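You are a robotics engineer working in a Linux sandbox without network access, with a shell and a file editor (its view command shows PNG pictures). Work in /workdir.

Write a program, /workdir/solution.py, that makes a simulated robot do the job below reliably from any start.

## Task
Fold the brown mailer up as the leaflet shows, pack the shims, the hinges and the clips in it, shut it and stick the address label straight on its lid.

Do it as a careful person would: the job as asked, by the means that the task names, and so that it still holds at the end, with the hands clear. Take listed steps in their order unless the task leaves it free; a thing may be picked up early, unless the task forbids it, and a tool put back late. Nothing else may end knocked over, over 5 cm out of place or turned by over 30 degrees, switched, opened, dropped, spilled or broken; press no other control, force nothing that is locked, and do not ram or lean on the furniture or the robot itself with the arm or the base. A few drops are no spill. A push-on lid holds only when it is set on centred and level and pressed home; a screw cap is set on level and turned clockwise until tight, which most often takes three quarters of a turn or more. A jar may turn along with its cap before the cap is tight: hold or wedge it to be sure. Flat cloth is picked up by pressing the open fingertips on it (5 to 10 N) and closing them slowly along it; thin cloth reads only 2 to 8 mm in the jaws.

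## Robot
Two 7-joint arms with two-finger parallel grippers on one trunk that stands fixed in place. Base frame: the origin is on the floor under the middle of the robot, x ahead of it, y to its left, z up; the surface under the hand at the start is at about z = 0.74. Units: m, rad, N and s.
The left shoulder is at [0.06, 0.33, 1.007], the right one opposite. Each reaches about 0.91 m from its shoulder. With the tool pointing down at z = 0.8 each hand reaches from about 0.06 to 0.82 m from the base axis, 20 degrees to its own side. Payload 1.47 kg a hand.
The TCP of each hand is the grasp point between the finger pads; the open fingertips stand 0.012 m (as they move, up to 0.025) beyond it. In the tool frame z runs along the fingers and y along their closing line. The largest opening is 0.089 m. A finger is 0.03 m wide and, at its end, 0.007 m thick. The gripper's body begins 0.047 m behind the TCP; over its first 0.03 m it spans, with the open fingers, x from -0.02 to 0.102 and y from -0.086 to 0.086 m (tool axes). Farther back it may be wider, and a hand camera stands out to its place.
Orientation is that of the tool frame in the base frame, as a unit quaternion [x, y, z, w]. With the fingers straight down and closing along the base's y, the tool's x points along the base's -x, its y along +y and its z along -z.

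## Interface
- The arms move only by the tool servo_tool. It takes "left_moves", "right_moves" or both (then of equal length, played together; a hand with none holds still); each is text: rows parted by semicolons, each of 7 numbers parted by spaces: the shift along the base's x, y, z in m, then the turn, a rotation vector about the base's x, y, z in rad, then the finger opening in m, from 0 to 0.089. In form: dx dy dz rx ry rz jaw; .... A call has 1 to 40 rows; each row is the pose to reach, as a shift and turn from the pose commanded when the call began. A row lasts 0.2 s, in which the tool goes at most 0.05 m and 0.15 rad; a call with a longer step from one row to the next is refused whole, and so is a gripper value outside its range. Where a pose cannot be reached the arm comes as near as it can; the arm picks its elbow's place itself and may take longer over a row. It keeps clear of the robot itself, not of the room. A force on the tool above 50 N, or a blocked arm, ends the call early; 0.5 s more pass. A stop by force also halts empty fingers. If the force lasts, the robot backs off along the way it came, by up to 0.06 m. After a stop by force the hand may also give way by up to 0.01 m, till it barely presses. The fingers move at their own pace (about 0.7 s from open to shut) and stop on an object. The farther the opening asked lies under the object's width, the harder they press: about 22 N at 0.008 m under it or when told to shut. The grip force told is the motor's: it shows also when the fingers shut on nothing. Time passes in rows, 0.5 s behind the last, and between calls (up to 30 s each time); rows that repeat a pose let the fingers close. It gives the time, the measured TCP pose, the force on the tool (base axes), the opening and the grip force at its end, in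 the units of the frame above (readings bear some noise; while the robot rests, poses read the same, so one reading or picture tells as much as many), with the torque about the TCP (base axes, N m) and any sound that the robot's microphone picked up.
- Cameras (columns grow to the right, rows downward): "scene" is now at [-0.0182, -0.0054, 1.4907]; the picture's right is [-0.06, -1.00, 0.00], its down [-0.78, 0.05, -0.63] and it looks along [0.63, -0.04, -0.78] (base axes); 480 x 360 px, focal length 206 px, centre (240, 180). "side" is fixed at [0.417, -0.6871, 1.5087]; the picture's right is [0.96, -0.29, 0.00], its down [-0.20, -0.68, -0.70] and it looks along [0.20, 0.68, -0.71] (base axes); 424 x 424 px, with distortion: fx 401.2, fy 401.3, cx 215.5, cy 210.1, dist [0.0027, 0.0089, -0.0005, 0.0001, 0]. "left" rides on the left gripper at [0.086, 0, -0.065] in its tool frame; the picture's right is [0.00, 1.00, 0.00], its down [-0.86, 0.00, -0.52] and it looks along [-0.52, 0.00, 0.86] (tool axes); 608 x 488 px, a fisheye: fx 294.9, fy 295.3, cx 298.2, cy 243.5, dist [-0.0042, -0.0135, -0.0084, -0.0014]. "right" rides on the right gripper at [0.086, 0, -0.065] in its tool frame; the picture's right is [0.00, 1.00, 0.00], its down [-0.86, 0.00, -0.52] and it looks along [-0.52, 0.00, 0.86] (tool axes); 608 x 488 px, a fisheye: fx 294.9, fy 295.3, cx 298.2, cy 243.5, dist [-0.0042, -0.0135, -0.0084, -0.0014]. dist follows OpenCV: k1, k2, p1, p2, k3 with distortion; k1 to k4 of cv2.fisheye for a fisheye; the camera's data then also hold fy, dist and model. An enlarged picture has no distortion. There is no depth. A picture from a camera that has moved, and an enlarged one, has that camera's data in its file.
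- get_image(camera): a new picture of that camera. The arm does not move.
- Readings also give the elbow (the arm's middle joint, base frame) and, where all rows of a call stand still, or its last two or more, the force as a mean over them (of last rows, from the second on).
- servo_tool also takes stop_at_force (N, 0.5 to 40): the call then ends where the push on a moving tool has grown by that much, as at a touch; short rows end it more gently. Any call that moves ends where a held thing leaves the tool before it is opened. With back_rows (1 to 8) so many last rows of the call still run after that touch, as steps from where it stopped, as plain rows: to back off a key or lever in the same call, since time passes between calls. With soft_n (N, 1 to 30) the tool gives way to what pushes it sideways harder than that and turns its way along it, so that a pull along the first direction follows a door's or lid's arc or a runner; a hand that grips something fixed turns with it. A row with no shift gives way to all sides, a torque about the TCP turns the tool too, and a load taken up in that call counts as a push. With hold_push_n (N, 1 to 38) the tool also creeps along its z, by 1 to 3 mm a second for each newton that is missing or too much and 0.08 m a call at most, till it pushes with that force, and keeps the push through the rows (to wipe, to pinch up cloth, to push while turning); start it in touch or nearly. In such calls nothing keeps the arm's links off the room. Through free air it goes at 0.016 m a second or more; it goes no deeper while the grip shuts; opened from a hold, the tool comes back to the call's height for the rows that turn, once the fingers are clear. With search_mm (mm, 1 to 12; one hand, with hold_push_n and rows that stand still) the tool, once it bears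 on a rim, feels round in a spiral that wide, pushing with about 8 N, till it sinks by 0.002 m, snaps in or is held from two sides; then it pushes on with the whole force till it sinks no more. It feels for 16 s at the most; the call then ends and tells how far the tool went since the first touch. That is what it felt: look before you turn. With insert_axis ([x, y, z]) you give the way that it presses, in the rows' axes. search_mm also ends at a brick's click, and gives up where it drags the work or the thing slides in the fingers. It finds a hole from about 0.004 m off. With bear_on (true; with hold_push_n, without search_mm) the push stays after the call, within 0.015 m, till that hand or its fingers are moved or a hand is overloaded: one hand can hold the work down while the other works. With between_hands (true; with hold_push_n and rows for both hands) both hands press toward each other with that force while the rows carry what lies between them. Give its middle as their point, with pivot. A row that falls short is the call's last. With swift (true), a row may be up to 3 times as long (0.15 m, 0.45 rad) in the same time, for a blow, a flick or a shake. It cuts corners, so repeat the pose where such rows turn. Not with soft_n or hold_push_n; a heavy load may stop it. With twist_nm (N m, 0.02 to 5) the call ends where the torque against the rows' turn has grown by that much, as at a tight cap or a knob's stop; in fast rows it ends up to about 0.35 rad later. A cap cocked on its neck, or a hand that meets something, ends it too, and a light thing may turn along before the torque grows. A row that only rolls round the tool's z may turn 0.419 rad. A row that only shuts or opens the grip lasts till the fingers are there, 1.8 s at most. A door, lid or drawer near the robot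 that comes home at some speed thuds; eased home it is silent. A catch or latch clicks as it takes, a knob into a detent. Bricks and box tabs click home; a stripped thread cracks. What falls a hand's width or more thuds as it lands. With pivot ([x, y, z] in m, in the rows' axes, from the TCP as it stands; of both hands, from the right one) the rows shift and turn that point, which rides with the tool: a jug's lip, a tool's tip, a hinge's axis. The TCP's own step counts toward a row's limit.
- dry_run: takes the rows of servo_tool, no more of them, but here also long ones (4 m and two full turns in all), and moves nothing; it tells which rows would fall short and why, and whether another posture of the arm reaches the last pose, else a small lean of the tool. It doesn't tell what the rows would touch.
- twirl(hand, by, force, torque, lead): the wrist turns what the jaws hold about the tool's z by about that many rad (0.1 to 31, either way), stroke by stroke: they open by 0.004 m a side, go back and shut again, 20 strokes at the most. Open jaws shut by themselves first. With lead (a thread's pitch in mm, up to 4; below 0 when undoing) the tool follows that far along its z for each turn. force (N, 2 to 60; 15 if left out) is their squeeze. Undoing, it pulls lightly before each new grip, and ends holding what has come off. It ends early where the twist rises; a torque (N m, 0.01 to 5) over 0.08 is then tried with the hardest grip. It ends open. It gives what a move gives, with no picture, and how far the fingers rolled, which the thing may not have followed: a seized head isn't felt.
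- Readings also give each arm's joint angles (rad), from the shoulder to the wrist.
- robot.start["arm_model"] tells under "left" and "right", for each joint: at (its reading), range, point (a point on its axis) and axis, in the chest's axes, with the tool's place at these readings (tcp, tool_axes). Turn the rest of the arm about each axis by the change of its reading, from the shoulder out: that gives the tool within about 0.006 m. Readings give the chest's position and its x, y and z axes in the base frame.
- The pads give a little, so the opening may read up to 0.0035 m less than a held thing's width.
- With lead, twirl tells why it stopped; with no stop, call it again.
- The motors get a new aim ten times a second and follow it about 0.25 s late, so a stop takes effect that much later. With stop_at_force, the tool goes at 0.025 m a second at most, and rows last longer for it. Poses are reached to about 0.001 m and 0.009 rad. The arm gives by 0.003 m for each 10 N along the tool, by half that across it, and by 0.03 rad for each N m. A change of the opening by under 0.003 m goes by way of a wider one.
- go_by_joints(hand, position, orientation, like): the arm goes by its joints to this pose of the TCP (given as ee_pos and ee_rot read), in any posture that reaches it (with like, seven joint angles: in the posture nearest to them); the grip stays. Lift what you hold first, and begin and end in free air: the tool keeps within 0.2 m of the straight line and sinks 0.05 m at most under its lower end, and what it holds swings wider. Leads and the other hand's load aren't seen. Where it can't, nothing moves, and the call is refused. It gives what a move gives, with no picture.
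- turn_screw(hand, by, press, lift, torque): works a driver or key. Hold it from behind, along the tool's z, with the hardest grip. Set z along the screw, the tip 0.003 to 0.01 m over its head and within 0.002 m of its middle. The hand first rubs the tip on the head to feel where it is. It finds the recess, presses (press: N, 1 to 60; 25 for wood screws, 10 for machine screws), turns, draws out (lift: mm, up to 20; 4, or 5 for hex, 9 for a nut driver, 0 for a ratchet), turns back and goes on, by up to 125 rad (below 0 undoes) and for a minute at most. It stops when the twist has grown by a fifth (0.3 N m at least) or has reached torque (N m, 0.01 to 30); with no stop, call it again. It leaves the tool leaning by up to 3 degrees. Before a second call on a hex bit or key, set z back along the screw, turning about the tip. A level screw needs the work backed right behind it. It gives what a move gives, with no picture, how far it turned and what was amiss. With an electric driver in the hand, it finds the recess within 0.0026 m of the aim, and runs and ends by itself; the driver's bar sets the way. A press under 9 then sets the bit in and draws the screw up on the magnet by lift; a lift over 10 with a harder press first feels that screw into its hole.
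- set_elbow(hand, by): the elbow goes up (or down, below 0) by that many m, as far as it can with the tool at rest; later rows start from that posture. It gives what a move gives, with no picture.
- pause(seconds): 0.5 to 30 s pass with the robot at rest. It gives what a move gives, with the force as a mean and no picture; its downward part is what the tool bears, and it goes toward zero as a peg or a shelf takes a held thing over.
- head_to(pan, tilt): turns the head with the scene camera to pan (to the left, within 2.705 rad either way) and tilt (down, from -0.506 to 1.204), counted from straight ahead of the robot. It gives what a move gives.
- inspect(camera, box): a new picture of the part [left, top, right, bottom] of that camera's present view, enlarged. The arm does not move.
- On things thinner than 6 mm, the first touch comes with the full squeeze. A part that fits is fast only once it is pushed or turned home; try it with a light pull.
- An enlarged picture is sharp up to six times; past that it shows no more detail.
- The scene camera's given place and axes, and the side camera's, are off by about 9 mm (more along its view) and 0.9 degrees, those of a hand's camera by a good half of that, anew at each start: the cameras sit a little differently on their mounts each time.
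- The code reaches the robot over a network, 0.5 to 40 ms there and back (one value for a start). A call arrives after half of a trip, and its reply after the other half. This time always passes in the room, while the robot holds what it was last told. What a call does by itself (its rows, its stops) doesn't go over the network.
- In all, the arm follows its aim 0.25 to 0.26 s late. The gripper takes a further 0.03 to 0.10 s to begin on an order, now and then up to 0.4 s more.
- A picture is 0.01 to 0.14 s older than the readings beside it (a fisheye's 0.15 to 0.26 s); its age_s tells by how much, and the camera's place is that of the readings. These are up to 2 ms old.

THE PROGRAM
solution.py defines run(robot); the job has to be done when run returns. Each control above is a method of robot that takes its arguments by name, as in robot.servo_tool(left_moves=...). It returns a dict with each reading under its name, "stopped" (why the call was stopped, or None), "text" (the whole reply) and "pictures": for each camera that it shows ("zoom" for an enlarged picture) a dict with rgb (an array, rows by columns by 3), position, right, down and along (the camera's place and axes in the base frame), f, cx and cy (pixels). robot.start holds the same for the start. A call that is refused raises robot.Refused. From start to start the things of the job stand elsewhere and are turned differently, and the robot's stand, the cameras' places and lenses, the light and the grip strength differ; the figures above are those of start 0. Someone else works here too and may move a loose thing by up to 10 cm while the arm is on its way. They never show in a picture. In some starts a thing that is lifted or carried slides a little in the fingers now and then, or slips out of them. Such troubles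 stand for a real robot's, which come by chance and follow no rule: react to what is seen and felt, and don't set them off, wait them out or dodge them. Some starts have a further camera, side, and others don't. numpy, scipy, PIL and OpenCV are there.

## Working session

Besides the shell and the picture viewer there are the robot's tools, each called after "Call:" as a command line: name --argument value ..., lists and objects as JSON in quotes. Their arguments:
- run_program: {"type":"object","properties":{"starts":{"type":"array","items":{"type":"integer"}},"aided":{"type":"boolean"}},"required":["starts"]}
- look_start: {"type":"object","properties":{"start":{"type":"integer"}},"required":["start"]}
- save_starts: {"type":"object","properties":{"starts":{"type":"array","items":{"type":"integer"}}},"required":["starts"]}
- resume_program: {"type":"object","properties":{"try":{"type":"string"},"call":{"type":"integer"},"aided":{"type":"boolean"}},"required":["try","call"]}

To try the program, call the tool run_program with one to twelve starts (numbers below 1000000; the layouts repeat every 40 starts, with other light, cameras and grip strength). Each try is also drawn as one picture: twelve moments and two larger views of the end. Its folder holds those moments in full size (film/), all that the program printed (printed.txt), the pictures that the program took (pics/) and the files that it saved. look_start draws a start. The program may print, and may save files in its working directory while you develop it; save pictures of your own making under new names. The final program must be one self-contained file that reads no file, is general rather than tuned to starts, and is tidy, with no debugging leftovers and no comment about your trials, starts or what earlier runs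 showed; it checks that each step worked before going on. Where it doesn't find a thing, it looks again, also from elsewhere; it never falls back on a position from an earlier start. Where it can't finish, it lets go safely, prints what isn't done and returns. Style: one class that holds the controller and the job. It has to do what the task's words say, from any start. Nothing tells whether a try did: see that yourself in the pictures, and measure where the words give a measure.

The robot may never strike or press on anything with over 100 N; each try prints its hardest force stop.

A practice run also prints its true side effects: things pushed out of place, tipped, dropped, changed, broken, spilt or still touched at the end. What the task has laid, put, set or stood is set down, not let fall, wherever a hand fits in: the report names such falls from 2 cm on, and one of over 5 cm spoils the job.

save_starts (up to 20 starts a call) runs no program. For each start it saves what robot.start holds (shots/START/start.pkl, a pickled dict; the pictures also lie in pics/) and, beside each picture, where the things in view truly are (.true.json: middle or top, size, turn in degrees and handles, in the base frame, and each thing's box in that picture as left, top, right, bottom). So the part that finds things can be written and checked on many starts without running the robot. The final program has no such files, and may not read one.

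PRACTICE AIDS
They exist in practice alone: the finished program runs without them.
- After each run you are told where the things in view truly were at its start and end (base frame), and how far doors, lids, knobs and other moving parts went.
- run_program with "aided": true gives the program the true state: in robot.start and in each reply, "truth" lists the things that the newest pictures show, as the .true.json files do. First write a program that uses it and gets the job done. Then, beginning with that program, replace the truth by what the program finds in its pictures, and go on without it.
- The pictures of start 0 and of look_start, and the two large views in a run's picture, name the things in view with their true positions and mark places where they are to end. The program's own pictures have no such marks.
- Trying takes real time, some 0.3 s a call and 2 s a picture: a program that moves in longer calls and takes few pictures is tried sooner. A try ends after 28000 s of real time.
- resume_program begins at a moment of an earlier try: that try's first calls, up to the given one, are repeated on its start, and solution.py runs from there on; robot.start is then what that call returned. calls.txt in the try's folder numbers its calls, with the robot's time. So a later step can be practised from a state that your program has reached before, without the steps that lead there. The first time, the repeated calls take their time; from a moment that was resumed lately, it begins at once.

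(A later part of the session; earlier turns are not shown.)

```bash
cd /workdir; sed -n 861,1271p solution.py
```

```text
    def roll_in(self, h):
        """Squeeze the inner wall's foot over its slots. Where its tabs stick on the floor, rock the hand to drag it up."""
        at = lambda u, z, w, lean=0: D(u=u, v=0, z=z, w=w, lu=-lean, oy=w / 2)
        self.go({h: [at(62, 36, 40, 7), at(63, 24, 38, 6), at(64, 11, 37, 5)]}, speed=25)
        for _ in tries('a side does not roll in', 4):
            self.go({h: [at(74, 11, 27, 3), at(82, 12, 17, 1), at(94.5, 13, 0)]}, speed=5, rest=2)
            if self.width(h) > 13:
                self.go({h: [at(92, 16, 0, 9), at(94.5, 13, 0)]}, turn=3, rest=2)
            if 6.5 < self.width(h) < 13:
                break
            self.go({h: at(64, 11, 37, 5)}, speed=8)

    def latch(self, h):
        """Bear down on a rolled side with the palm till both tabs click; where they don't, squeeze and rock it, and bear again."""
        self.clicks = 0
        for _ in tries('the tabs do not click home', 4):
            self.go({h: D(w=7.5, oy=0)}, rest=2)
            u = self.tip(h)[0] + 1
            for depth in (7, 12, 16, 19, 22, 25, 28, 31):
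                self.go({h: D(self.deeper(h, u + 0.2 * depth, 0, depth), z=9 - depth)}, speed=4, rest=1)
                u += np.clip(0.4 * self.force(h)[0], -2, 2)
                if self.force(h)[2] > (30 if self.clicks >= 2 else 37):
                    break
            at = self.tip(h)
            self.go({h: D(self.deeper(h, at[0], at[1], 4), z=at[2] - 4, w=0)})
            if self.clicks >= 2:
                break
            self.go({h: [D(u=at[0], v=at[1], z=13), D(lu=-5), D(lu=0)]}, turn=3)

    def unhand(self, h, z=100):
        """Open the jaws round a wall and lift them off it."""
        at = self.tip(h)
        self.go({h: [D(u=at[0], v=at[1], z=at[2] + 1), D(w=26), D(z=z, dv=(at[2] - z) * np.tan(np.radians(at[5])))]})

    # ------------------------------------------------------------ the lid

    def fold_wing(self, h, gap=8):
        """Plough the wing round with the front finger, then squeeze it almost flat onto the lid."""
        at = lambda u, v, w=52: D(u=u, v=v, w=w, oy=-w / 2)
        arc = lambda t: at(88 + 42 * cosd(t), 64 - 42 * sind(t))
        self.go({h: [D(u=230, v=0, z=150), D(at(200, 84), z=137, a=-90, lu=-72, lv=0, ox=0), at(130, 84)]})
        self.go({h: [arc(t) for t in steps(0, 75, 15)] + [at(80, 20), at(51, 22)]}, speed=20)
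        self.go({h: [at(51, 24, 33), at(51, 56 - gap, gap)]}, speed=8, rest=1)
        self.go({h: [at(51, 24, 36), at(60, 18, 46), at(84, 18), at(104, 20)]}, speed=12)
        self.go({h: at(200, 10)})

    def hold_side(self, h):
        """Pinch the top of a side wall, in front of the folded wing."""
        self.go({h: [D(u=200, v=-60, z=140, a=-180, lu=0, lv=25, w=34, ox=0, oy=0), D(u=95, v=-43, z=103), D(v=-22, z=58)]})
        self.go({h: D(w=0)}, rest=1)

    def crease_tuck(self, h):
        """Pinch the tuck flap and swing the lid back under it: the flap takes a set and the lid stays out of the way."""
        def at(lid, tuck, along=42):
            return D(v=54.5 - 107.5 * sind(lid) - along * sind(lid + tuck), lv=lid + tuck,
                     z=73.7 + 107.5 * cosd(lid) + along * cosd(lid + tuck))
        self.go({h: [D(u=200, z=280, a=-90, lu=0, lv=0, w=60, ox=0, oy=0), D(at(0, 0, 95), u=25), at(0, 0)]})
        self.go({h: D(w=0)}, rest=1)
        self.go({h: [at(-85 * t, 120 * t) for t in np.linspace(0, 1, 14)[1:]]}, speed=20, turn=5)
        self.go({h: [at(-85 + 35 * t, 120 - 50 * t) for t in np.linspace(0, 1, 7)[1:]]}, speed=20, turn=5)
        self.go({h: [D(w=40), at(-50, 70, 100)]})

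    def behind_front(self, v):
        """Waypoints that set the closed fingers low against the front wall."""
        return [D(u=200, v=-100, z=200, w=0), D(u=-5, v=-100, z=70, a=-90, lu=-15, lv=55, ox=0, oy=4), D(v=-64, z=27), D(v=v)]

    def shut(self, h):
        """Push the lid over with one hand, while the other bends the tuck flap in behind the front wall.
        The levers are such that the two pushes cancel, for the box slides easily."""
        def on(lid, tuck, along):
            turn = lid + tuck
            return (55.5 - 107.5 * sind(lid) - along * sind(turn) + 1.5 * cosd(turn),
                    73.7 + 107.5 * cosd(lid) + along * cosd(turn) + 1.5 * sind(turn))
        def push(lid, lever):
            v, z = on(lid, 0, (lever - 107.5) * (lid > 0))
            return D(v=v, z=z + (lever - 107.5) * (lid <= 0))
        guide = lambda *at: D(zip('vz', on(*at)))
        self.go({h: [D(u=230, v=60, z=160, w=0), D(u=170, v=162, z=118, a=0, lu=-15, lv=0, ox=-15, oy=0), D(u=5)], -h: self.behind_front(-59)})
        self.go({h: [push(t, 82) for t in steps(-48, 15, 10)]}, speed=15)
        self.go({h: [push(t, 90) for t in (22, 29, 36)]}, speed=8)
        self.go({h: [push(30, 84), push(28, 68)]}, speed=8)
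        self.go({-h: [D(v=-115, z=60), D(v=-135, z=195), guide(28, 40, 48)]})
        both = lambda *path: {h: [push(at[0], 68) for at in path], -h: [guide(*at) for at in path]}
        self.go(both((28, 58, 47), (28, 80, 47), (28, 100, 47), (29, 115, 47), (36, 117, 49)), speed=8, rest=1)
        inside = self.go(both((44, 117, 52), (52, 117, 52), (58, 116, 45), (66, 109, 34)), speed=8, stop_at_force=15)
        self.go({-h: [D(dv=-20, dz=4), D(u=60, v=-130, z=150)]})
        if inside and self.go({h: push(76, 70)}, speed=10, stop_at_force=6):
            self.go({h: [push(86, 80), push(96, 80)]}, speed=3, stop_at_force=25)
        home = self.tip(h)[2] < 77
        self.go({h: [D(dz=12), D(z=190)]}, speed=20)
        return home

    # ------------------------------------------------------------ the packets

    def over(self, place):
        """Count waypoints from a packet's place; returns the least lean with which the left hand reaches it."""
        self.frame((*place[:2], wrap(place[2], -135, 180)))
        inward = (SHOULDER[L] - place[:2]) @ self.axes[:2, :2]
        gap = lambda lean: np.linalg.norm(inward - 280 * sind(lean) * (1, -1))
        return min(itertools.product(range(-30, 31, 5), (-7, 0, 7)), key=lambda lean: max(gap(lean) - 700, 0) + 0.1 * np.hypot(*lean))

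    def holds(self, name):
        return abs(self.width(L) - SIZE[name][1]) < 6

    def pick(self, name):
        """Take a packet by its long sides, after a last look from just above it. Returns the height of the grip."""
        width = SIZE[name][1]
        for _ in tries('I cannot pick up the ' + name, 8):
            place = self.at[name]
            lu, lv = self.over(place)
            z = max(7, 2 + 15 * sind(abs(lu)) + 30 * sind(abs(lv)))
            high = 50 if np.hypot(*self.tip(L)[:2]) < 110 else 115
            self.rise(L, high)
            self.go({L: [D(u=0, v=0, z=high, a=-90, lu=lu, lv=lv, w=width + 20, ox=0, oy=0), D(z=50)]})
            if not self.spot(name, 'left', 0.45):
                self.find(name)
            elif apart(place, self.at[name]) < 10:
                self.frame(self.place + (*(self.at[name] - place)[:2], wrap(self.at[name][2] - place[2], -90, 180)))
                if self.go({L: [D(u=0, v=0, z=35, a=-90, lu=lu, lv=lv), D(z=z)]}, stop_at_force=8):
                    self.go({L: D(w=width - 14)}, rest=1)
                    if self.holds(name):
                        self.load = name
                        if self.go({L: D(z=45)}):
                            return z
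                self.go({L: [D(w=width + 20), D(z=50)]})

    def set_down(self, name, z, play):
        """Lower the held packet and let go of it."""
        if self.load:
            self.go({L: [D(z=z + 14), D(z=z + 6), D(z=z)]}, speed=15, rest=1)
        self.load = None
        self.go({L: [D(w=SIZE[name][1] + play), {}, D(z=120)]})

    def lay_aside(self, name, busy):
        z = self.pick(name)
        place = self.parking(name, busy, [self.place[2]] if z > 7 else (-90, -45, 0, 45))
        self.frame(place)
        self.go({L: D(u=0, v=0, a=-90)})
        self.set_down(name, z, 16)

    def pack(self):
        """Stack the packets along the box. The hand's links meet the walls just before the first one meets the floor."""
        for level, name in enumerate(PACKETS):
            inside = list(itertools.product(range(-80, 81, 4), range(-44, 45, 4), [19 + 16 * level]))
            for _ in tries('the %s do not get into the box' % name, 6):
                z = self.pick(name) + max(4 + 16 * level, 15)
                self.frame(self.at['mailer'])
                self.go({L: [D(u=230, v=-35, a=-90), D(z=105), D(u=25), D(u=0, v=2, z=100), D(z=z + 16)]})
                self.set_down(name, z, 5)
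                self.go({L: [D(v=-35), D(u=0, a=-90, lu=0, lv=0)]})
                share = self.shows(self.look('left'), name, inside)
                self.go({L: D(u=230)})
                if share > 0.025:
                    break
                self.find(name)
        self.done('pack')

    # ------------------------------------------------------------ the label

    def label_grip(self, side, back, z, lean=75, shift=0):
        """The right hand at the label's free corner, coming from so many degrees right of its front."""
        return D(u=32 + shift + (back - 2) * sind(side), v=-20 - 12 * sind(side) ** 2 - back * cosd(side), z=z,
                 a=90 - side, lu=-lean * sind(side), lv=lean * cosd(side))

    def label_side(self, failed):
        """The side from which the arm can both take and lay the label, with its wrist well off the table's right end."""
        def reaches(thing, *ways):
            self.frame(self.at[thing])
            rows = [(*self.tool(R, a + (b - a) * t), 0) for a, b in self.legs(R, ways) for t in steps(0, 1, 0.15)[1:]]
            return 'short' not in self.robot.dry_run(right_moves=self.text(R, rows))['text']
        right = self.table.any(0).argmax() * CELL + GRID[0, 0, 1]
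        sides, cost = np.arange(0, 91, 10), []
        for side in sides:
            grip = functools.partial(self.label_grip, side)
            fine = (side not in failed
                    and reaches('mailer', grip(0, 220, 0, 20), grip(0, 140, 75, 20), grip(0, 87, 65, 20), grip(35, 230, 20, 20))
                    and reaches('label', grip(35, 150), grip(35, 90), grip(0, 77), grip(0, 230)))
            cost.append(400 * (not fine))
        wrists = placed(np.transpose([32 + 265 * sind(sides), -25 - 265 * cosd(sides)]), self.at['label'])
        cost = np.convolve(cost, (0.15, 1, 0.15), 'same') + 2 * np.maximum(right + 90 - wrists[:, 1], 0) + 0.3 * abs(sides - 30)
        return sides[cost.argmin()]

    def take_label(self):
        """Pinch the overhanging corner and roll it up: the label peels from that end. Returns the grip."""
        failed = []
        for _ in tries('I cannot get hold of the label', 8):
            place = self.at['label']
            self.frame(place)
            self.go({R: [D(u=0, v=0, z=170, a=0, lu=0, lv=0, w=89, ox=0, oy=0), D(z=130)]})
            if not self.spot('label', 'right', 0.5):
                self.find('label')
            elif apart(place, self.at['label']) < 10:
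                side = self.label_side(failed)
                self.frame(self.at['label'])
                grip = functools.partial(self.label_grip, side)
                try:
                    self.go({R: [D(grip(35, 150), w=30), grip(35, 90)]})
                except RuntimeError:
                    failed.append(side)
                    self.upright(R)
                    continue
                self.go({R: grip(0, 77.7)}, speed=15)
                self.go({R: D(w=0)}, rest=2)
                (p, rot), hinge = self.cmd[R], self.point(15, 0, 75.5)
                rolls = [turned(*-t * self.axes[:, 1]) for t in steps(3, 21, 3)]
                self.play({R: [(hinge + roll @ (p - hinge), roll @ rot, 0) for roll in rolls]})
                self.go({R: D(dz=8)}, speed=2)
                self.go({R: grip(0, 140)}, speed=15)
                self.upright(R)
                if not self.spot('label'):
                    return grip

    def lay_label(self, grip, goal):
        """Lower the held label onto the lid; where the left camera shows it askew, lift it and lay it anew."""
        aim = self.at['mailer'] - (0, 0, 1)
        self.go({R: grip(0, 220, 0, 20), L: D(u=230, v=10, z=170, a=-90, lu=0, lv=0, w=0, ox=0, oy=0)})
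        for _ in tries('the label does not lie straight'):
            self.frame(aim)
            self.go({R: grip(0, 140, shift=20)})
            self.go({R: [grip(0, 100, shift=20), grip(0, 92, 70, 20), grip(0, 87, 65, 20)]}, speed=15, turn=3)
            self.go({L: D(u=70, z=160)})
            self.at['label'] = goal
            if not self.spot('label', 'left', 0.35):
                raise RuntimeError('I have lost the label')
            turn = wrap(goal[2] - self.at['label'][2], -90, 180)
            if abs(turn) < 3.5 and apart(self.at['label'], goal) < 14:
                break
            aim = np.array([*placed(aim[:2] - self.at['label'][:2], np.array([*goal[:2], turn])), aim[2] + turn])
            self.go({L: D(u=150)})
            self.go({R: grip(0, 140, shift=20)}, speed=5)

    def stick_label(self):
        """Lay the label a little right of the lid's middle, tack it with the left hand, then press it on all over."""
        self.push_out(R if self.at['mailer'][1] > 30 else L)
        grip = self.take_label()
        self.track('box')
        goal = np.array([*placed((20, 0), self.place), self.place[2]])
        self.lay_label(grip, goal)
        self.go({L: [D(u=100, v=10, z=170, a=0, lu=-25), D(u=10, v=3, z=100)]})
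        self.go({L: D(z=70)}, speed=4)
        self.go({R: D(w=8)}, rest=2)
        self.go({R: grip(30, 97, 60, 20)}, speed=4)
        self.go({L: D(z=100), R: grip(35, 130, 45, 20)})
        self.go({L: D(u=100, z=130, a=-90, lu=0), R: grip(35, 230, 20, 20)})
        self.upright(R)
        self.frame(self.at['mailer'])
        for v, u in itertools.product((0, 23, -23), (10, -5, -20, -35, -50)):
            top = 73.5 + 0.035 * v
            self.go({L: [D(u=u, v=v, z=top + 8), D(z=top + 1), D(self.deeper(L, u, v, 9), z=top - 9), {}, {},
                         D(u=u, v=v, z=top + 1), D(z=top + 8)]}, speed=15)
        self.go({L: D(u=-20, v=0, z=140, w=89)})
        seen = self.spot('label', 'left')
        self.go({L: D(u=250, z=220)})
        if not seen or apart(self.at['label'], goal) > 20:
            raise RuntimeError('the label is not straight on the lid')
        self.done('label')

    # ------------------------------------------------------------ the job

    def hold_down(self, h):
        """Hold the blank by the end of this hand's own side."""
        if h in self.pressing:
            self.let_go(h, 100)
            self.track('strips', L, R)
        self.go({h: D(u=230, v=0, z=100, a=90 * h, lu=0, lv=0)})
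        self.press(h, u=210, v=0, a=90 * h, lu=-15, w=70)

    def fold_firmly(self, h, stroke):
        """Fold a flap, and again if the blank gave way instead."""
        for _ in tries('the blank gives way and does not fold', 4):
            stroke(h)
            moved = self.track('strips', h)
            if moved > 12:
                self.hold_down(-h)
            if moved < 6:
                break

    def fold_walls(self):
        """Raise the front and back walls and turn their ears in."""
        self.frame(self.at['mailer'])
        self.crease_first(L)
        self.hold_down(R)
        self.track('strips', L)
        self.go({L: D(u=150, v=60, z=140, a=-120, lu=-30, lv=0, ox=0, oy=0)})
        self.raise_back(L)
        self.track('strips', L)
        self.fold_firmly(L, self.fold_back_ear)
        self.fold_firmly(L, self.raise_front)
        self.fold_firmly(L, self.fold_front_ear)
        self.let_go(R, 100)
        self.track('strips', L, R)
        self.hold_down(L)
        self.go({R: D(v=0, z=110, a=-90)})
        self.fold_firmly(R, self.fold_back_ear)
        self.stand_back_wall(R)
        self.go({R: D(u=210, v=0, z=110, lu=-30)})
        self.fold_firmly(R, self.fold_front_ear)
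        self.let_go(L, 100)

    def fold_sides(self):
        """Roll each side over its ears until its tabs lock."""
        self.track('strips', L, R)
        self.pinch_ears(L)
        self.go({R: D(u=270, v=0, z=80, a=-120)})
        self.track('strips', R)
        self.raise_side(R)
        z = self.tip(L)[2]
        self.bear(L, 95.5, 0, 22, max(z - 5.5, 13))
        self.tip_over(R)
        self.bear(L, 95.5, 0, 22, z - 8)
        self.roll_in(R)
        self.bear(L, 95.5, 0, 21)
        self.ease(L, 1.5)
        self.latch(R)
        self.unhand(L)
        self.go({L: [D(u=200), D(u=270, a=-120, lv=0)]})
        self.track('strips', L)
        self.raise_side(L)
        self.tip_over(L)
        self.roll_in(L)
        self.latch(L)

    def carry_back(self):
        """With a side in each hand, undo the shift that the folding has given the mailer."""
        grips, rows = {h: self.tip(h) + 2 * np.eye(9)[2] for h in NAME}, {h: [] for h in NAME}
        goal = self.at['mailer'] = self.at['workplace']
        for place in np.linspace(self.place, goal, int(apart(self.place, goal) / 10) + 2):
            self.frame(place)
            for h in NAME:
                rows[h].append((*self.tool(h, grips[h]), 0))
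        self.play(rows)

    def fold_lid(self):
        self.unhand(R)
        self.fold_wing(R)
        self.unhand(L)
        self.track('tray', L, R)
        self.hold_side(R)
        self.fold_wing(L)
        self.crease_tuck(L)
        self.go({L: D(u=200, v=0, z=250, lv=0)})
        self.unhand(R, 120)
        self.go({R: D(u=300, v=-30, z=200, a=-90, lv=0), L: D(u=270)})
        self.track('tray', L, R)
        self.done('fold')

    def close(self):
        """Shut the lid, and look from the side that it stays down."""
        h = L if self.at['mailer'][1] > 30 else R
        above = list(itertools.product([-85 * h], range(-30, 21, 5), (95, 105)))
        self.go({L: D(u=300, z=200)})
        for _ in tries('the lid does not stay shut'):
            self.track('tray', L, R)
            home = self.shut(h)
            self.aside((-h,))
            self.frame(self.at['mailer'])
            self.go({h: D(u=170, v=0, z=190, a=90, lu=-15, w=89, ox=0)})
            share = self.shows(self.look(NAME[h]), 'card', above)
            self.go({h: D(u=270, z=200, a=0, lu=0)})
            if home and share < 0.05:
                break
        self.done('shut')

    def push_out(self, h):
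        """Push the shut box away from the robot, so that the right arm has room to lay the label."""
        self.track('box', L, R)
        self.go({h: self.behind_front(-62)})
        self.go({h: [D(v=max(515 - self.place[0], -62)), D(dv=-15)]}, speed=12)
        self.go({h: [D(z=120), D(u=200, v=-60, z=200, lu=0, lv=0, oy=0)]})
        self.at['mailer'] = np.array([*placed((0, max(570 - self.place[0], 0)), self.place), self.place[2]])
        self.aside()
        self.track('box')

    def done(self, step):
        self.todo.remove(step)

    def work(self):
        self.settle_in()
        self.arrange()
        self.fold_walls()
        self.fold_sides()
        self.carry_back()
        self.fold_lid()
        self.pack()
        self.close()
        self.stick_label()

    def withdraw(self):
        """Set down what is carried, let go, and lift the hands clear."""
        self.pressing.clear()
        self.cmd = {h: self.pose(h) for h in NAME}
        for h in NAME:
            with contextlib.suppress(RuntimeError, self.robot.Refused):
                if h == L and self.load:
                    self.go({h: D(z=7)}, stop_at_force=6)
                    self.load = None
                self.go({h: D(dz=1, w=min(self.width(h) + 12, 89))}, rest=1)
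                self.rise(h, 220)

    def run(self):
        try:
            self.work()
            print('The mailer is folded, packed, shut and labelled.')
        except (RuntimeError, ValueError, self.robot.Refused) as trouble:
            print('Giving up: %s. Not done: %s.' % (trouble, ', '.join(self.todo)))
            self.withdraw()


def run(robot):
    Job(robot).run()
```

Call:
run_program --starts '[120,121,122,123,124,125,126,127,128,129,130,131]'

```text
start 120: the program ran to its end; ended at 644 s after 427 calls; force stops 0; side effects: none; picture: runs/104_start120/film.png
truly, at the start (base frame, m): brown mailer middle [0.518, -0.03, 0.741], turned -86.0 degrees; shims middle [0.638, 0.327, 0.748], turned 102.0 degrees; brown mailer inside top [0.522, -0.029, 0.743], turned -86.0 degrees; hinges middle [0.754, 0.154, 0.748], turned -61.0 degrees; clips middle [0.505, 0.257, 0.748], turned -161.0 degrees; address label middle [0.646, -0.402, 0.815], turned -117.0 degrees; brown mailer right front ear middle [0.437, -0.156, 0.741], turned to -0.0 degrees (shut 90.0, open 0.0); brown mailer left inner wall middle [0.501, 0.182, 0.741], turned to 0.0 degrees (shut 90.0, open 0.0); brown mailer right outer wall middle [0.528, -0.164, 0.741], turned to -0.0 degrees (shut 90.0, open 0.0); brown mailer left wall top middle [0.504, 0.144, 0.741], turned to 0.0 degrees (shut 90.0, open 0.0); brown mailer right wall top middle [0.531, -0.203, 0.741], turned to 0.0 degrees (shut 90.0, open 0.0); brown mailer left front ear middle [0.419, 0.083, 0.741], turned to -0.0 degrees (shut 90.0, open 0.0); brown mailer left outer wall middle [0.507, 0.104, 0.741], turned to -0.0 degrees (shut 90.0, open 0.0); brown mailer right inner wall middle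 [0.534, -0.242, 0.741], turned to 0.0 degrees (shut 90.0, open 0.0); brown mailer front wall middle [0.427, -0.037, 0.741], turned to 0.0 degrees (shut 90.0, open 0.0); brown mailer right back ear middle [0.617, -0.142, 0.741], turned to 0.0 degrees (shut 90.0, open 0.0)
truly, at the end (base frame, m): brown mailer middle [0.571, 0.0, 0.741], turned -96.0 degrees; shims middle [0.575, -0.001, 0.751], turned 83.0 degrees; brown mailer inside top [0.575, 0.0, 0.743], turned -96.0 degrees; hinges middle [0.576, -0.003, 0.767], turned -97.0 degrees; clips middle [0.576, 0.001, 0.783], turned 84.0 degrees; address label middle [0.573, -0.021, 0.813], turned -97.0 degrees; brown mailer left wall top middle [0.582, 0.095, 0.813], turned to 91.0 degrees (shut 90.0, open 0.0); brown mailer left outer wall middle [0.582, 0.098, 0.778], turned to 89.6 degrees (shut 90.0, open 0.0); brown mailer left lid wing middle [0.584, 0.085, 0.785], turned to 92.0 degrees (shut 90.0, open 0.0); brown mailer left inner wall middle [0.581, 0.091, 0.778], turned to 88.4 degrees (shut 90.0, open 0.0); brown mailer left front ear middle [0.551, 0.098, 0.776], turned to 89.5 degrees (shut 90.0, open 0.0); brown mailer left back ear middle [0.612, 0.091, 0.776], turned to 89.5 degrees (shut 90.0, open 0.0); brown mailer lid middle [0.572, 0.0, 0.811], turned to 92.5 degrees (shut 90.0, open 0.0); brown mailer back wall middle [0.626, -0.006, 0.778], turned to 90.0 degrees (shut 90.0, open 0.0); brown mailer tuck flap middle [0.519, 0.006, 0.776], turned to 87.1 degrees (shut 90.0, open 0.0); brown mailer front wall middle [0.515, 0.007, 0.777], turned to 89.2 degrees (shut 90.0, open 0.0)
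truly, parts that move: brown mailer right front ear turns from 90 (shut) to 0 (open) degrees: -0 at the start, -19.5 to 172 on the way, 89.5 at the end; brown mailer left inner wall turns from 90 (shut) to 0 (open) degrees: 0 at the start, -0.1 to 110.1 on the way, 88.4 at the end; brown mailer right outer wall turns from 90 (shut) to 0 (open) degrees: -0 at the start, -0.2 to 90.4 on the way, 89.6 at the end; brown mailer left wall top turns from 90 (shut) to 0 (open) degrees: 0 at the start, -0.4 to 98.2 on the way, 91 at the end; brown mailer right wall top turns from 90 (shut) to 0 (open) degrees: 0 at the start, -0.4 to 97.8 on the way, 89.8 at the end; brown mailer left front ear turns from 90 (shut) to 0 (open) degrees: -0 at the start, -8 to 166.4 on the way, 89.5 at the end; brown mailer left outer wall turns from 90 (shut) to 0 (open) degrees: -0 at the start, -0 to 90.3 on the way, 89.6 at the end; brown mailer right inner wall turns from 90 (shut) to 0 (open) degrees: 0 at the start, -0.4 to 107.5 on the way, 89.7 at the end
The mailer is folded, packed, shut and labelled.

start 121: the program ran to its end; ended at 672 s after 446 calls; force stops 1, the hardest at 50 N; side effects: none; picture: runs/104_start121/film.png
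truly, at the start (base frame, m): brown mailer middle [0.441, -0.175, 0.741], turned -66.0 degrees; shims middle [0.425, 0.213, 0.748], turned -40.0 degrees; brown mailer inside top [0.445, -0.173, 0.743], turned -66.0 degrees; hinges middle [0.705, 0.104, 0.748], turned -58.0 degrees; clips middle [0.588, 0.237, 0.748], turned -14.0 degrees; address label middle [0.498, -0.496, 0.815], turned -91.0 degrees; brown mailer front wall middle [0.358, -0.212, 0.741], turned to 0.0 degrees (shut 90.0, open 0.0); brown mailer right front ear middle [0.408, -0.321, 0.741], turned to -0.0 degrees (shut 90.0, open 0.0); brown mailer right outer wall middle [0.496, -0.298, 0.741], turned to -0.0 degrees (shut 90.0, open 0.0); brown mailer back wall middle [0.525, -0.137, 0.741], turned to -0.0 degrees (shut 90.0, open 0.0); brown mailer left front ear middle [0.31, -0.103, 0.741], turned to -0.0 degrees (shut 90.0, open 0.0); brown mailer right wall top middle [0.513, -0.334, 0.741], turned to 0.0 degrees (shut 90.0, open 0.0); brown mailer left outer wall middle [0.386, -0.052, 0.741], turned to -0.0 degrees (shut 90.0, open 0.0); brown mailer right back ear middle [0.573, -0.247, 0.741], turned to 0.0 degrees (shut 90.0, open 0.0); brown mailer left back ear middle [0.474, -0.029, 0.741], turned to 0.0 degrees (shut 90.0, open 0.0); brown mailer right inner wall middle [0.528, -0.369, 0.741], turned to 0.0 degrees (shut 90.0, open 0.0)
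truly, at the end (base frame, m): brown mailer middle [0.572, -0.003, 0.741], turned -96.0 degrees; brown mailer inside top [0.575, -0.004, 0.743], turned -96.0 degrees; hinges middle [0.574, -0.004, 0.767], turned -96.0 degrees; clips middle [0.576, -0.006, 0.783], turned -97.0 degrees; address label middle [0.572, -0.025, 0.813], turned -96.0 degrees; brown mailer left wall top middle [0.582, 0.091, 0.813], turned to 90.6 degrees (shut 90.0, open 0.0); brown mailer left outer wall middle [0.583, 0.095, 0.778], turned to 89.6 degrees (shut 90.0, open 0.0); brown mailer left lid wing middle [0.584, 0.083, 0.785], turned to 89.2 degrees (shut 90.0, open 0.0); brown mailer left inner wall middle [0.582, 0.087, 0.778], turned to 88.8 degrees (shut 90.0, open 0.0); brown mailer left back ear middle [0.612, 0.088, 0.776], turned to 89.5 degrees (shut 90.0, open 0.0); brown mailer left front ear middle [0.551, 0.095, 0.776], turned to 89.5 degrees (shut 90.0, open 0.0); brown mailer lid middle [0.572, -0.003, 0.811], turned to 92.0 degrees (shut 90.0, open 0.0); brown mailer back wall middle [0.626, -0.009, 0.778], turned to 90.5 degrees (shut 90.0, open 0.0); brown mailer tuck flap middle [0.519, 0.003, 0.776], turned to 87.6 degrees (shut 90.0, open 0.0); brown mailer front wall middle [0.516, 0.003, 0.777], turned to 89.2 degrees (shut 90.0, open 0.0); label feeder middle [0.546, -0.498, 0.777], turned -91.0 degrees
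truly, parts that move: brown mailer front wall turns from 90 (shut) to 0 (open) degrees: 0 at the start, 0 to 151.8 on the way, 89.2 at the end; brown mailer right front ear turns from 90 (shut) to 0 (open) degrees: -0 at the start, -35.1 to 168.7 on the way, 89.5 at the end; brown mailer right outer wall turns from 90 (shut) to 0 (open) degrees: -0 at the start, -0.1 to 90.3 on the way, 89.6 at the end; brown mailer back wall turns from 90 (shut) to 0 (open) degrees: -0 at the start, -0 to 145.8 on the way, 90.5 at the end; brown mailer left front ear turns from 90 (shut) to 0 (open) degrees: -0 at the start, -16.2 to 171.9 on the way, 89.5 at the end; brown mailer right wall top turns from 90 (shut) to 0 (open) degrees: 0 at the start, -0.5 to 93.3 on the way, 86.9 at the end; brown mailer left outer wall turns from 90 (shut) to 0 (open) degrees: -0 at the start, -0 to 90.3 on the way, 89.6 at the end; brown mailer right back ear turns from 90 (shut) to 0 (open) degrees: 0 at the start, -16.4 to 164.1 on the way, 89.5 at the end
The mailer is folded, packed, shut and labelled.

start 122: the program ran to its end; ended at 633 s after 418 calls; force stops 0; side effects: none; picture: runs/104_start122/film.png
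truly, at the start (base frame, m): brown mailer middle [0.502, 0.004, 0.741], turned -99.0 degrees; shims middle [0.434, 0.283, 0.748], turned 84.0 degrees; brown mailer inside top [0.506, 0.003, 0.743], turned -99.0 degrees; hinges middle [0.641, 0.218, 0.748], turned -131.0 degrees; clips middle [0.654, 0.333, 0.748], turned 174.0 degrees; address label middle [0.549, -0.426, 0.815], turned -71.0 degrees; brown mailer left inner wall middle [0.534, 0.214, 0.741], turned to 0.0 degrees (shut 90.0, open 0.0); brown mailer left wall top middle [0.528, 0.176, 0.741], turned to 0.0 degrees (shut 90.0, open 0.0); brown mailer left outer wall middle [0.522, 0.137, 0.741], turned to -0.0 degrees (shut 90.0, open 0.0); brown mailer right front ear middle [0.395, -0.101, 0.741], turned to -0.0 degrees (shut 90.0, open 0.0); brown mailer right outer wall middle [0.482, -0.129, 0.741], turned to -0.0 degrees (shut 90.0, open 0.0); brown mailer right wall top middle [0.476, -0.168, 0.741], turned to 0.0 degrees (shut 90.0, open 0.0); brown mailer left back ear middle [0.609, 0.109, 0.741], turned to 0.0 degrees (shut 90.0, open 0.0); brown mailer right inner wall middle [0.47, -0.206, 0.741], turned to 0.0 degrees (shut 90.0, open 0.0); brown mailer left front ear middle [0.431, 0.136, 0.741], turned to -0.0 degrees (shut 90.0, open 0.0); brown mailer front wall middle [0.412, 0.018, 0.741], turned to 0.0 degrees (shut 90.0, open 0.0)
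truly, at the end (base frame, m): brown mailer middle [0.572, -0.008, 0.741], turned -96.0 degrees; shims middle [0.577, -0.007, 0.751], turned 84.0 degrees; brown mailer inside top [0.576, -0.008, 0.743], turned -96.0 degrees; hinges middle [0.575, -0.008, 0.767], turned -96.0 degrees; clips middle [0.576, -0.009, 0.783], turned 85.0 degrees; address label middle [0.573, -0.029, 0.813], turned -97.0 degrees; brown mailer left wall top middle [0.582, 0.087, 0.813], turned to 90.8 degrees (shut 90.0, open 0.0); brown mailer left outer wall middle [0.582, 0.09, 0.778], turned to 89.6 degrees (shut 90.0, open 0.0); brown mailer left lid wing middle [0.583, 0.079, 0.785], turned to 89.2 degrees (shut 90.0, open 0.0); brown mailer left inner wall middle [0.581, 0.083, 0.778], turned to 88.6 degrees (shut 90.0, open 0.0); brown mailer left front ear middle [0.551, 0.09, 0.776], turned to 89.5 degrees (shut 90.0, open 0.0); brown mailer left back ear middle [0.612, 0.084, 0.776], turned to 89.5 degrees (shut 90.0, open 0.0); brown mailer lid middle [0.573, -0.008, 0.811], turned to 91.8 degrees (shut 90.0, open 0.0); brown mailer back wall middle [0.627, -0.013, 0.778], turned to 90.7 degrees (shut 90.0, open 0.0); brown mailer tuck flap middle [0.519, -0.002, 0.776], turned to 87.8 degrees (shut 90.0, open 0.0); brown mailer front wall middle [0.516, -0.002, 0.777], turned to 89.2 degrees (shut 90.0, open 0.0)
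truly, parts that move: brown mailer left inner wall turns from 90 (shut) to 0 (open) degrees: 0 at the start, -0.2 to 109.3 on the way, 88.6 at the end; brown mailer left wall top turns from 90 (shut) to 0 (open) degrees: 0 at the start, -0.4 to 98 on the way, 90.8 at the end; brown mailer left outer wall turns from 90 (shut) to 0 (open) degrees: -0 at the start, -0 to 90.3 on the way, 89.6 at the end; brown mailer right front ear turns from 90 (shut) to 0 (open) degrees: -0 at the start, -32 to 171.4 on the way, 89.5 at the end; brown mailer right outer wall turns from 90 (shut) to 0 (open) degrees: -0 at the start, -0 to 90.3 on the way, 89.6 at the end; brown mailer right wall top turns from 90 (shut) to 0 (open) degrees: 0 at the start, -0.4 to 98.6 on the way, 90.5 at the end; brown mailer left back ear turns from 90 (shut) to 0 (open) degrees: 0 at the start, -20.9 to 161.2 on the way, 89.5 at the end; brown mailer right inner wall turns from 90 (shut) to 0 (open) degrees: 0 at the start, 0 to 109 on the way, 88.9 at the end
The mailer is folded, packed, shut and labelled.

start 123: the program ran to its end; ended at 635 s after 443 calls; force stops 0; side effects: none; picture: runs/104_start123/film.png
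truly, at the start (base frame, m): brown mailer middle [0.559, 0.029, 0.741], turned -80.0 degrees; shims middle [0.611, 0.321, 0.748], turned -8.0 degrees; brown mailer inside top [0.563, 0.03, 0.743], turned -80.0 degrees; hinges middle [0.791, 0.336, 0.748], turned -179.0 degrees; clips middle [0.714, 0.448, 0.748], turned -28.0 degrees; address label middle [0.493, -0.356, 0.815], turned -121.0 degrees; brown mailer right front ear middle [0.49, -0.104, 0.741], turned to -0.0 degrees (shut 90.0, open 0.0); brown mailer front wall middle [0.469, 0.014, 0.741], turned to 0.0 degrees (shut 90.0, open 0.0); brown mailer right outer wall middle [0.582, -0.103, 0.741], turned to -0.0 degrees (shut 90.0, open 0.0); brown mailer right wall top middle [0.588, -0.142, 0.741], turned to 0.0 degrees (shut 90.0, open 0.0); brown mailer right inner wall middle [0.595, -0.18, 0.741], turned to 0.0 degrees (shut 90.0, open 0.0); brown mailer right back ear middle [0.668, -0.074, 0.741], turned to 0.0 degrees (shut 90.0, open 0.0); brown mailer left front ear middle [0.45, 0.132, 0.741], turned to -0.0 degrees (shut 90.0, open 0.0); brown mailer back wall middle [0.649, 0.045, 0.741], turned to -0.0 degrees (shut 90.0, open 0.0); brown mailer left outer wall middle [0.536, 0.162, 0.741], turned to -0.0 degrees (shut 90.0, open 0.0); label feeder middle [0.534, -0.381, 0.777], turned -121.0 degrees
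truly, at the end (base frame, m): brown mailer middle [0.571, 0.062, 0.741], turned -78.0 degrees; shims middle [0.576, 0.06, 0.751], turned -78.0 degrees; brown mailer inside top [0.575, 0.062, 0.743], turned -78.0 degrees; hinges middle [0.577, 0.062, 0.767], turned 102.0 degrees; clips middle [0.576, 0.061, 0.783], turned -79.0 degrees; address label middle [0.579, 0.041, 0.813], turned -79.0 degrees; brown mailer left wall top middle [0.552, 0.155, 0.814], turned to 89.6 degrees (shut 90.0, open 0.0); brown mailer left outer wall middle [0.551, 0.158, 0.778], turned to 89.6 degrees (shut 90.0, open 0.0); brown mailer left lid wing middle [0.556, 0.148, 0.785], turned to 89.2 degrees (shut 90.0, open 0.0); brown mailer left inner wall middle [0.553, 0.151, 0.778], turned to 89.8 degrees (shut 90.0, open 0.0); brown mailer left front ear middle [0.521, 0.149, 0.776], turned to 89.5 degrees (shut 90.0, open 0.0); brown mailer left back ear middle [0.582, 0.161, 0.776], turned to 89.5 degrees (shut 90.0, open 0.0); brown mailer lid middle [0.572, 0.062, 0.811], turned to 92.0 degrees (shut 90.0, open 0.0); brown mailer back wall middle [0.625, 0.073, 0.778], turned to 90.5 degrees (shut 90.0, open 0.0); brown mailer tuck flap middle [0.519, 0.051, 0.776], turned to 87.6 degrees (shut 90.0, open 0.0); brown mailer front wall middle [0.516, 0.05, 0.777], turned to 89.2 degrees (shut 90.0, open 0.0)
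truly, parts that move: brown mailer right front ear turns from 90 (shut) to 0 (open) degrees: -0 at the start, -16 to 170.8 on the way, 89.5 at the end; brown mailer front wall turns from 90 (shut) to 0 (open) degrees: 0 at the start, -0.1 to 146.6 on the way, 89.2 at the end; brown mailer right outer wall turns from 90 (shut) to 0 (open) degrees: -0 at the start, -0.1 to 90.3 on the way, 89.6 at the end; brown mailer right wall top turns from 90 (shut) to 0 (open) degrees: 0 at the start, -0.5 to 97.9 on the way, 88.6 at the end; brown mailer right inner wall turns from 90 (shut) to 0 (open) degrees: 0 at the start, -0.4 to 109.5 on the way, 90.8 at the end; brown mailer right back ear turns from 90 (shut) to 0 (open) degrees: 0 at the start, -18.1 to 165.4 on the way, 89.5 at the end; brown mailer left front ear turns from 90 (shut) to 0 (open) degrees: -0 at the start, -6 to 172 on the way, 89.5 at the end; brown mailer back wall turns from 90 (shut) to 0 (open) degrees: -0 at the start, -0 to 146.5 on the way, 90.5 at the end
The mailer is folded, packed, shut and labelled.

start 124: the program ran to its end; ended at 606 s after 401 calls; force stops 0; side effects: none; picture: runs/104_start124/film.png
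truly, at the start (base frame, m): brown mailer middle [0.555, -0.03, 0.741], turned -60.0 degrees; shims middle [0.818, 0.312, 0.748], turned -10.0 degrees; brown mailer inside top [0.559, -0.028, 0.743], turned -60.0 degrees; hinges middle [0.503, 0.256, 0.748], turned 14.0 degrees; clips middle [0.699, 0.327, 0.748], turned 106.0 degrees; address label middle [0.69, -0.441, 0.815], turned -97.0 degrees; brown mailer left inner wall middle [0.45, 0.155, 0.741], turned to 0.0 degrees (shut 90.0, open 0.0); brown mailer left wall top middle [0.47, 0.121, 0.741], turned to 0.0 degrees (shut 90.0, open 0.0); brown mailer front wall middle [0.476, -0.075, 0.741], turned to 0.0 degrees (shut 90.0, open 0.0); brown mailer right front ear middle [0.536, -0.178, 0.741], turned to -0.0 degrees (shut 90.0, open 0.0); brown mailer left outer wall middle [0.489, 0.087, 0.741], turned to -0.0 degrees (shut 90.0, open 0.0); brown mailer left front ear middle [0.418, 0.03, 0.741], turned to -0.0 degrees (shut 90.0, open 0.0); brown mailer left back ear middle [0.575, 0.119, 0.741], turned to 0.0 degrees (shut 90.0, open 0.0); brown mailer right outer wall middle [0.622, -0.147, 0.741], turned to -0.0 degrees (shut 90.0, open 0.0); brown mailer right wall top middle [0.641, -0.181, 0.741], turned to 0.0 degrees (shut 90.0, open 0.0); brown mailer right inner wall middle [0.66, -0.215, 0.741], turned to 0.0 degrees (shut 90.0, open 0.0)
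truly, at the end (base frame, m): brown mailer middle [0.574, -0.008, 0.741], turned -97.0 degrees; shims middle [0.578, -0.008, 0.751], turned -97.0 degrees; brown mailer inside top [0.578, -0.009, 0.743], turned -97.0 degrees; hinges middle [0.578, -0.009, 0.767], turned -97.0 degrees; clips middle [0.576, -0.011, 0.783], turned 83.0 degrees; address label middle [0.572, -0.032, 0.813], turned -96.0 degrees; brown mailer left wall top middle [0.584, 0.086, 0.814], turned to 83.9 degrees (shut 90.0, open 0.0); brown mailer left outer wall middle [0.585, 0.09, 0.778], turned to 89.6 degrees (shut 90.0, open 0.0); brown mailer left lid wing middle [0.586, 0.078, 0.785], turned to 89.2 degrees (shut 90.0, open 0.0); brown mailer left inner wall middle [0.584, 0.083, 0.779], turned to 95.5 degrees (shut 90.0, open 0.0); brown mailer left back ear middle [0.615, 0.083, 0.776], turned to 89.5 degrees (shut 90.0, open 0.0); brown mailer left front ear middle [0.553, 0.09, 0.776], turned to 89.5 degrees (shut 90.0, open 0.0); brown mailer lid middle [0.575, -0.008, 0.811], turned to 92.1 degrees (shut 90.0, open 0.0); brown mailer back wall middle [0.629, -0.014, 0.778], turned to 90.3 degrees (shut 90.0, open 0.0); brown mailer tuck flap middle [0.521, -0.002, 0.776], turned to 87.4 degrees (shut 90.0, open 0.0); brown mailer front wall middle [0.518, -0.002, 0.777], turned to 89.2 degrees (shut 90.0, open 0.0)
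truly, parts that move: brown mailer left inner wall turns from 90 (shut) to 0 (open) degrees: 0 at the start, -0.1 to 109.2 on the way, 95.5 at the end; brown mailer left wall top turns from 90 (shut) to 0 (open) degrees: 0 at the start, -0.4 to 98.1 on the way, 83.9 at the end; brown mailer front wall turns from 90 (shut) to 0 (open) degrees: 0 at the start, -0.1 to 152.3 on the way, 89.2 at the end; brown mailer right front ear turns from 90 (shut) to 0 (open) degrees: -0 at the start, -36.1 to 172 on the way, 89.5 at the end; brown mailer left outer wall turns from 90 (shut) to 0 (open) degrees: -0 at the start, -0 to 90.3 on the way, 89.6 at the end; brown mailer left front ear turns from 90 (shut) to 0 (open) degrees: -0 at the start, -16.7 to 169.8 on the way, 89.5 at the end; brown mailer left back ear turns from 90 (shut) to 0 (open) degrees: 0 at the start, -22.9 to 165 on the way, 89.5 at the end; brown mailer right outer wall turns from 90 (shut) to 0 (open) degrees: -0 at the start, -0 to 90.3 on the way, 89.6 at the end
The mailer is folded, packed, shut and labelled.

start 125: the program ran to its end; ended at 621 s after 412 calls; force stops 0; side effects: none; picture: runs/104_start125/film.png
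truly, at the start (base frame, m): brown mailer middle [0.462, -0.04, 0.741], turned -90.0 degrees; shims middle [0.462, 0.384, 0.748], turned 4.0 degrees; brown mailer inside top [0.466, -0.04, 0.743], turned -90.0 degrees; hinges middle [0.659, 0.212, 0.748], turned -134.0 degrees; clips middle [0.63, 0.334, 0.748], turned -154.0 degrees; address label middle [0.568, -0.428, 0.815], turned -93.0 degrees; brown mailer left inner wall middle [0.461, 0.172, 0.741], turned to 0.0 degrees (shut 90.0, open 0.0); brown mailer left wall top middle [0.461, 0.134, 0.741], turned to 0.0 degrees (shut 90.0, open 0.0); brown mailer left outer wall middle [0.462, 0.094, 0.741], turned to -0.0 degrees (shut 90.0, open 0.0); brown mailer left front ear middle [0.372, 0.079, 0.741], turned to -0.0 degrees (shut 90.0, open 0.0); brown mailer front wall middle [0.371, -0.041, 0.741], turned to 0.0 degrees (shut 90.0, open 0.0); brown mailer right front ear middle [0.373, -0.16, 0.741], turned to -0.0 degrees (shut 90.0, open 0.0); brown mailer left back ear middle [0.552, 0.08, 0.741], turned to 0.0 degrees (shut 90.0, open 0.0); brown mailer right outer wall middle [0.463, -0.175, 0.741], turned to -0.0 degrees (shut 90.0, open 0.0); brown mailer right wall top middle [0.463, -0.214, 0.741], turned to 0.0 degrees (shut 90.0, open 0.0); brown mailer right inner wall middle [0.463, -0.253, 0.741], turned to 0.0 degrees (shut 90.0, open 0.0)
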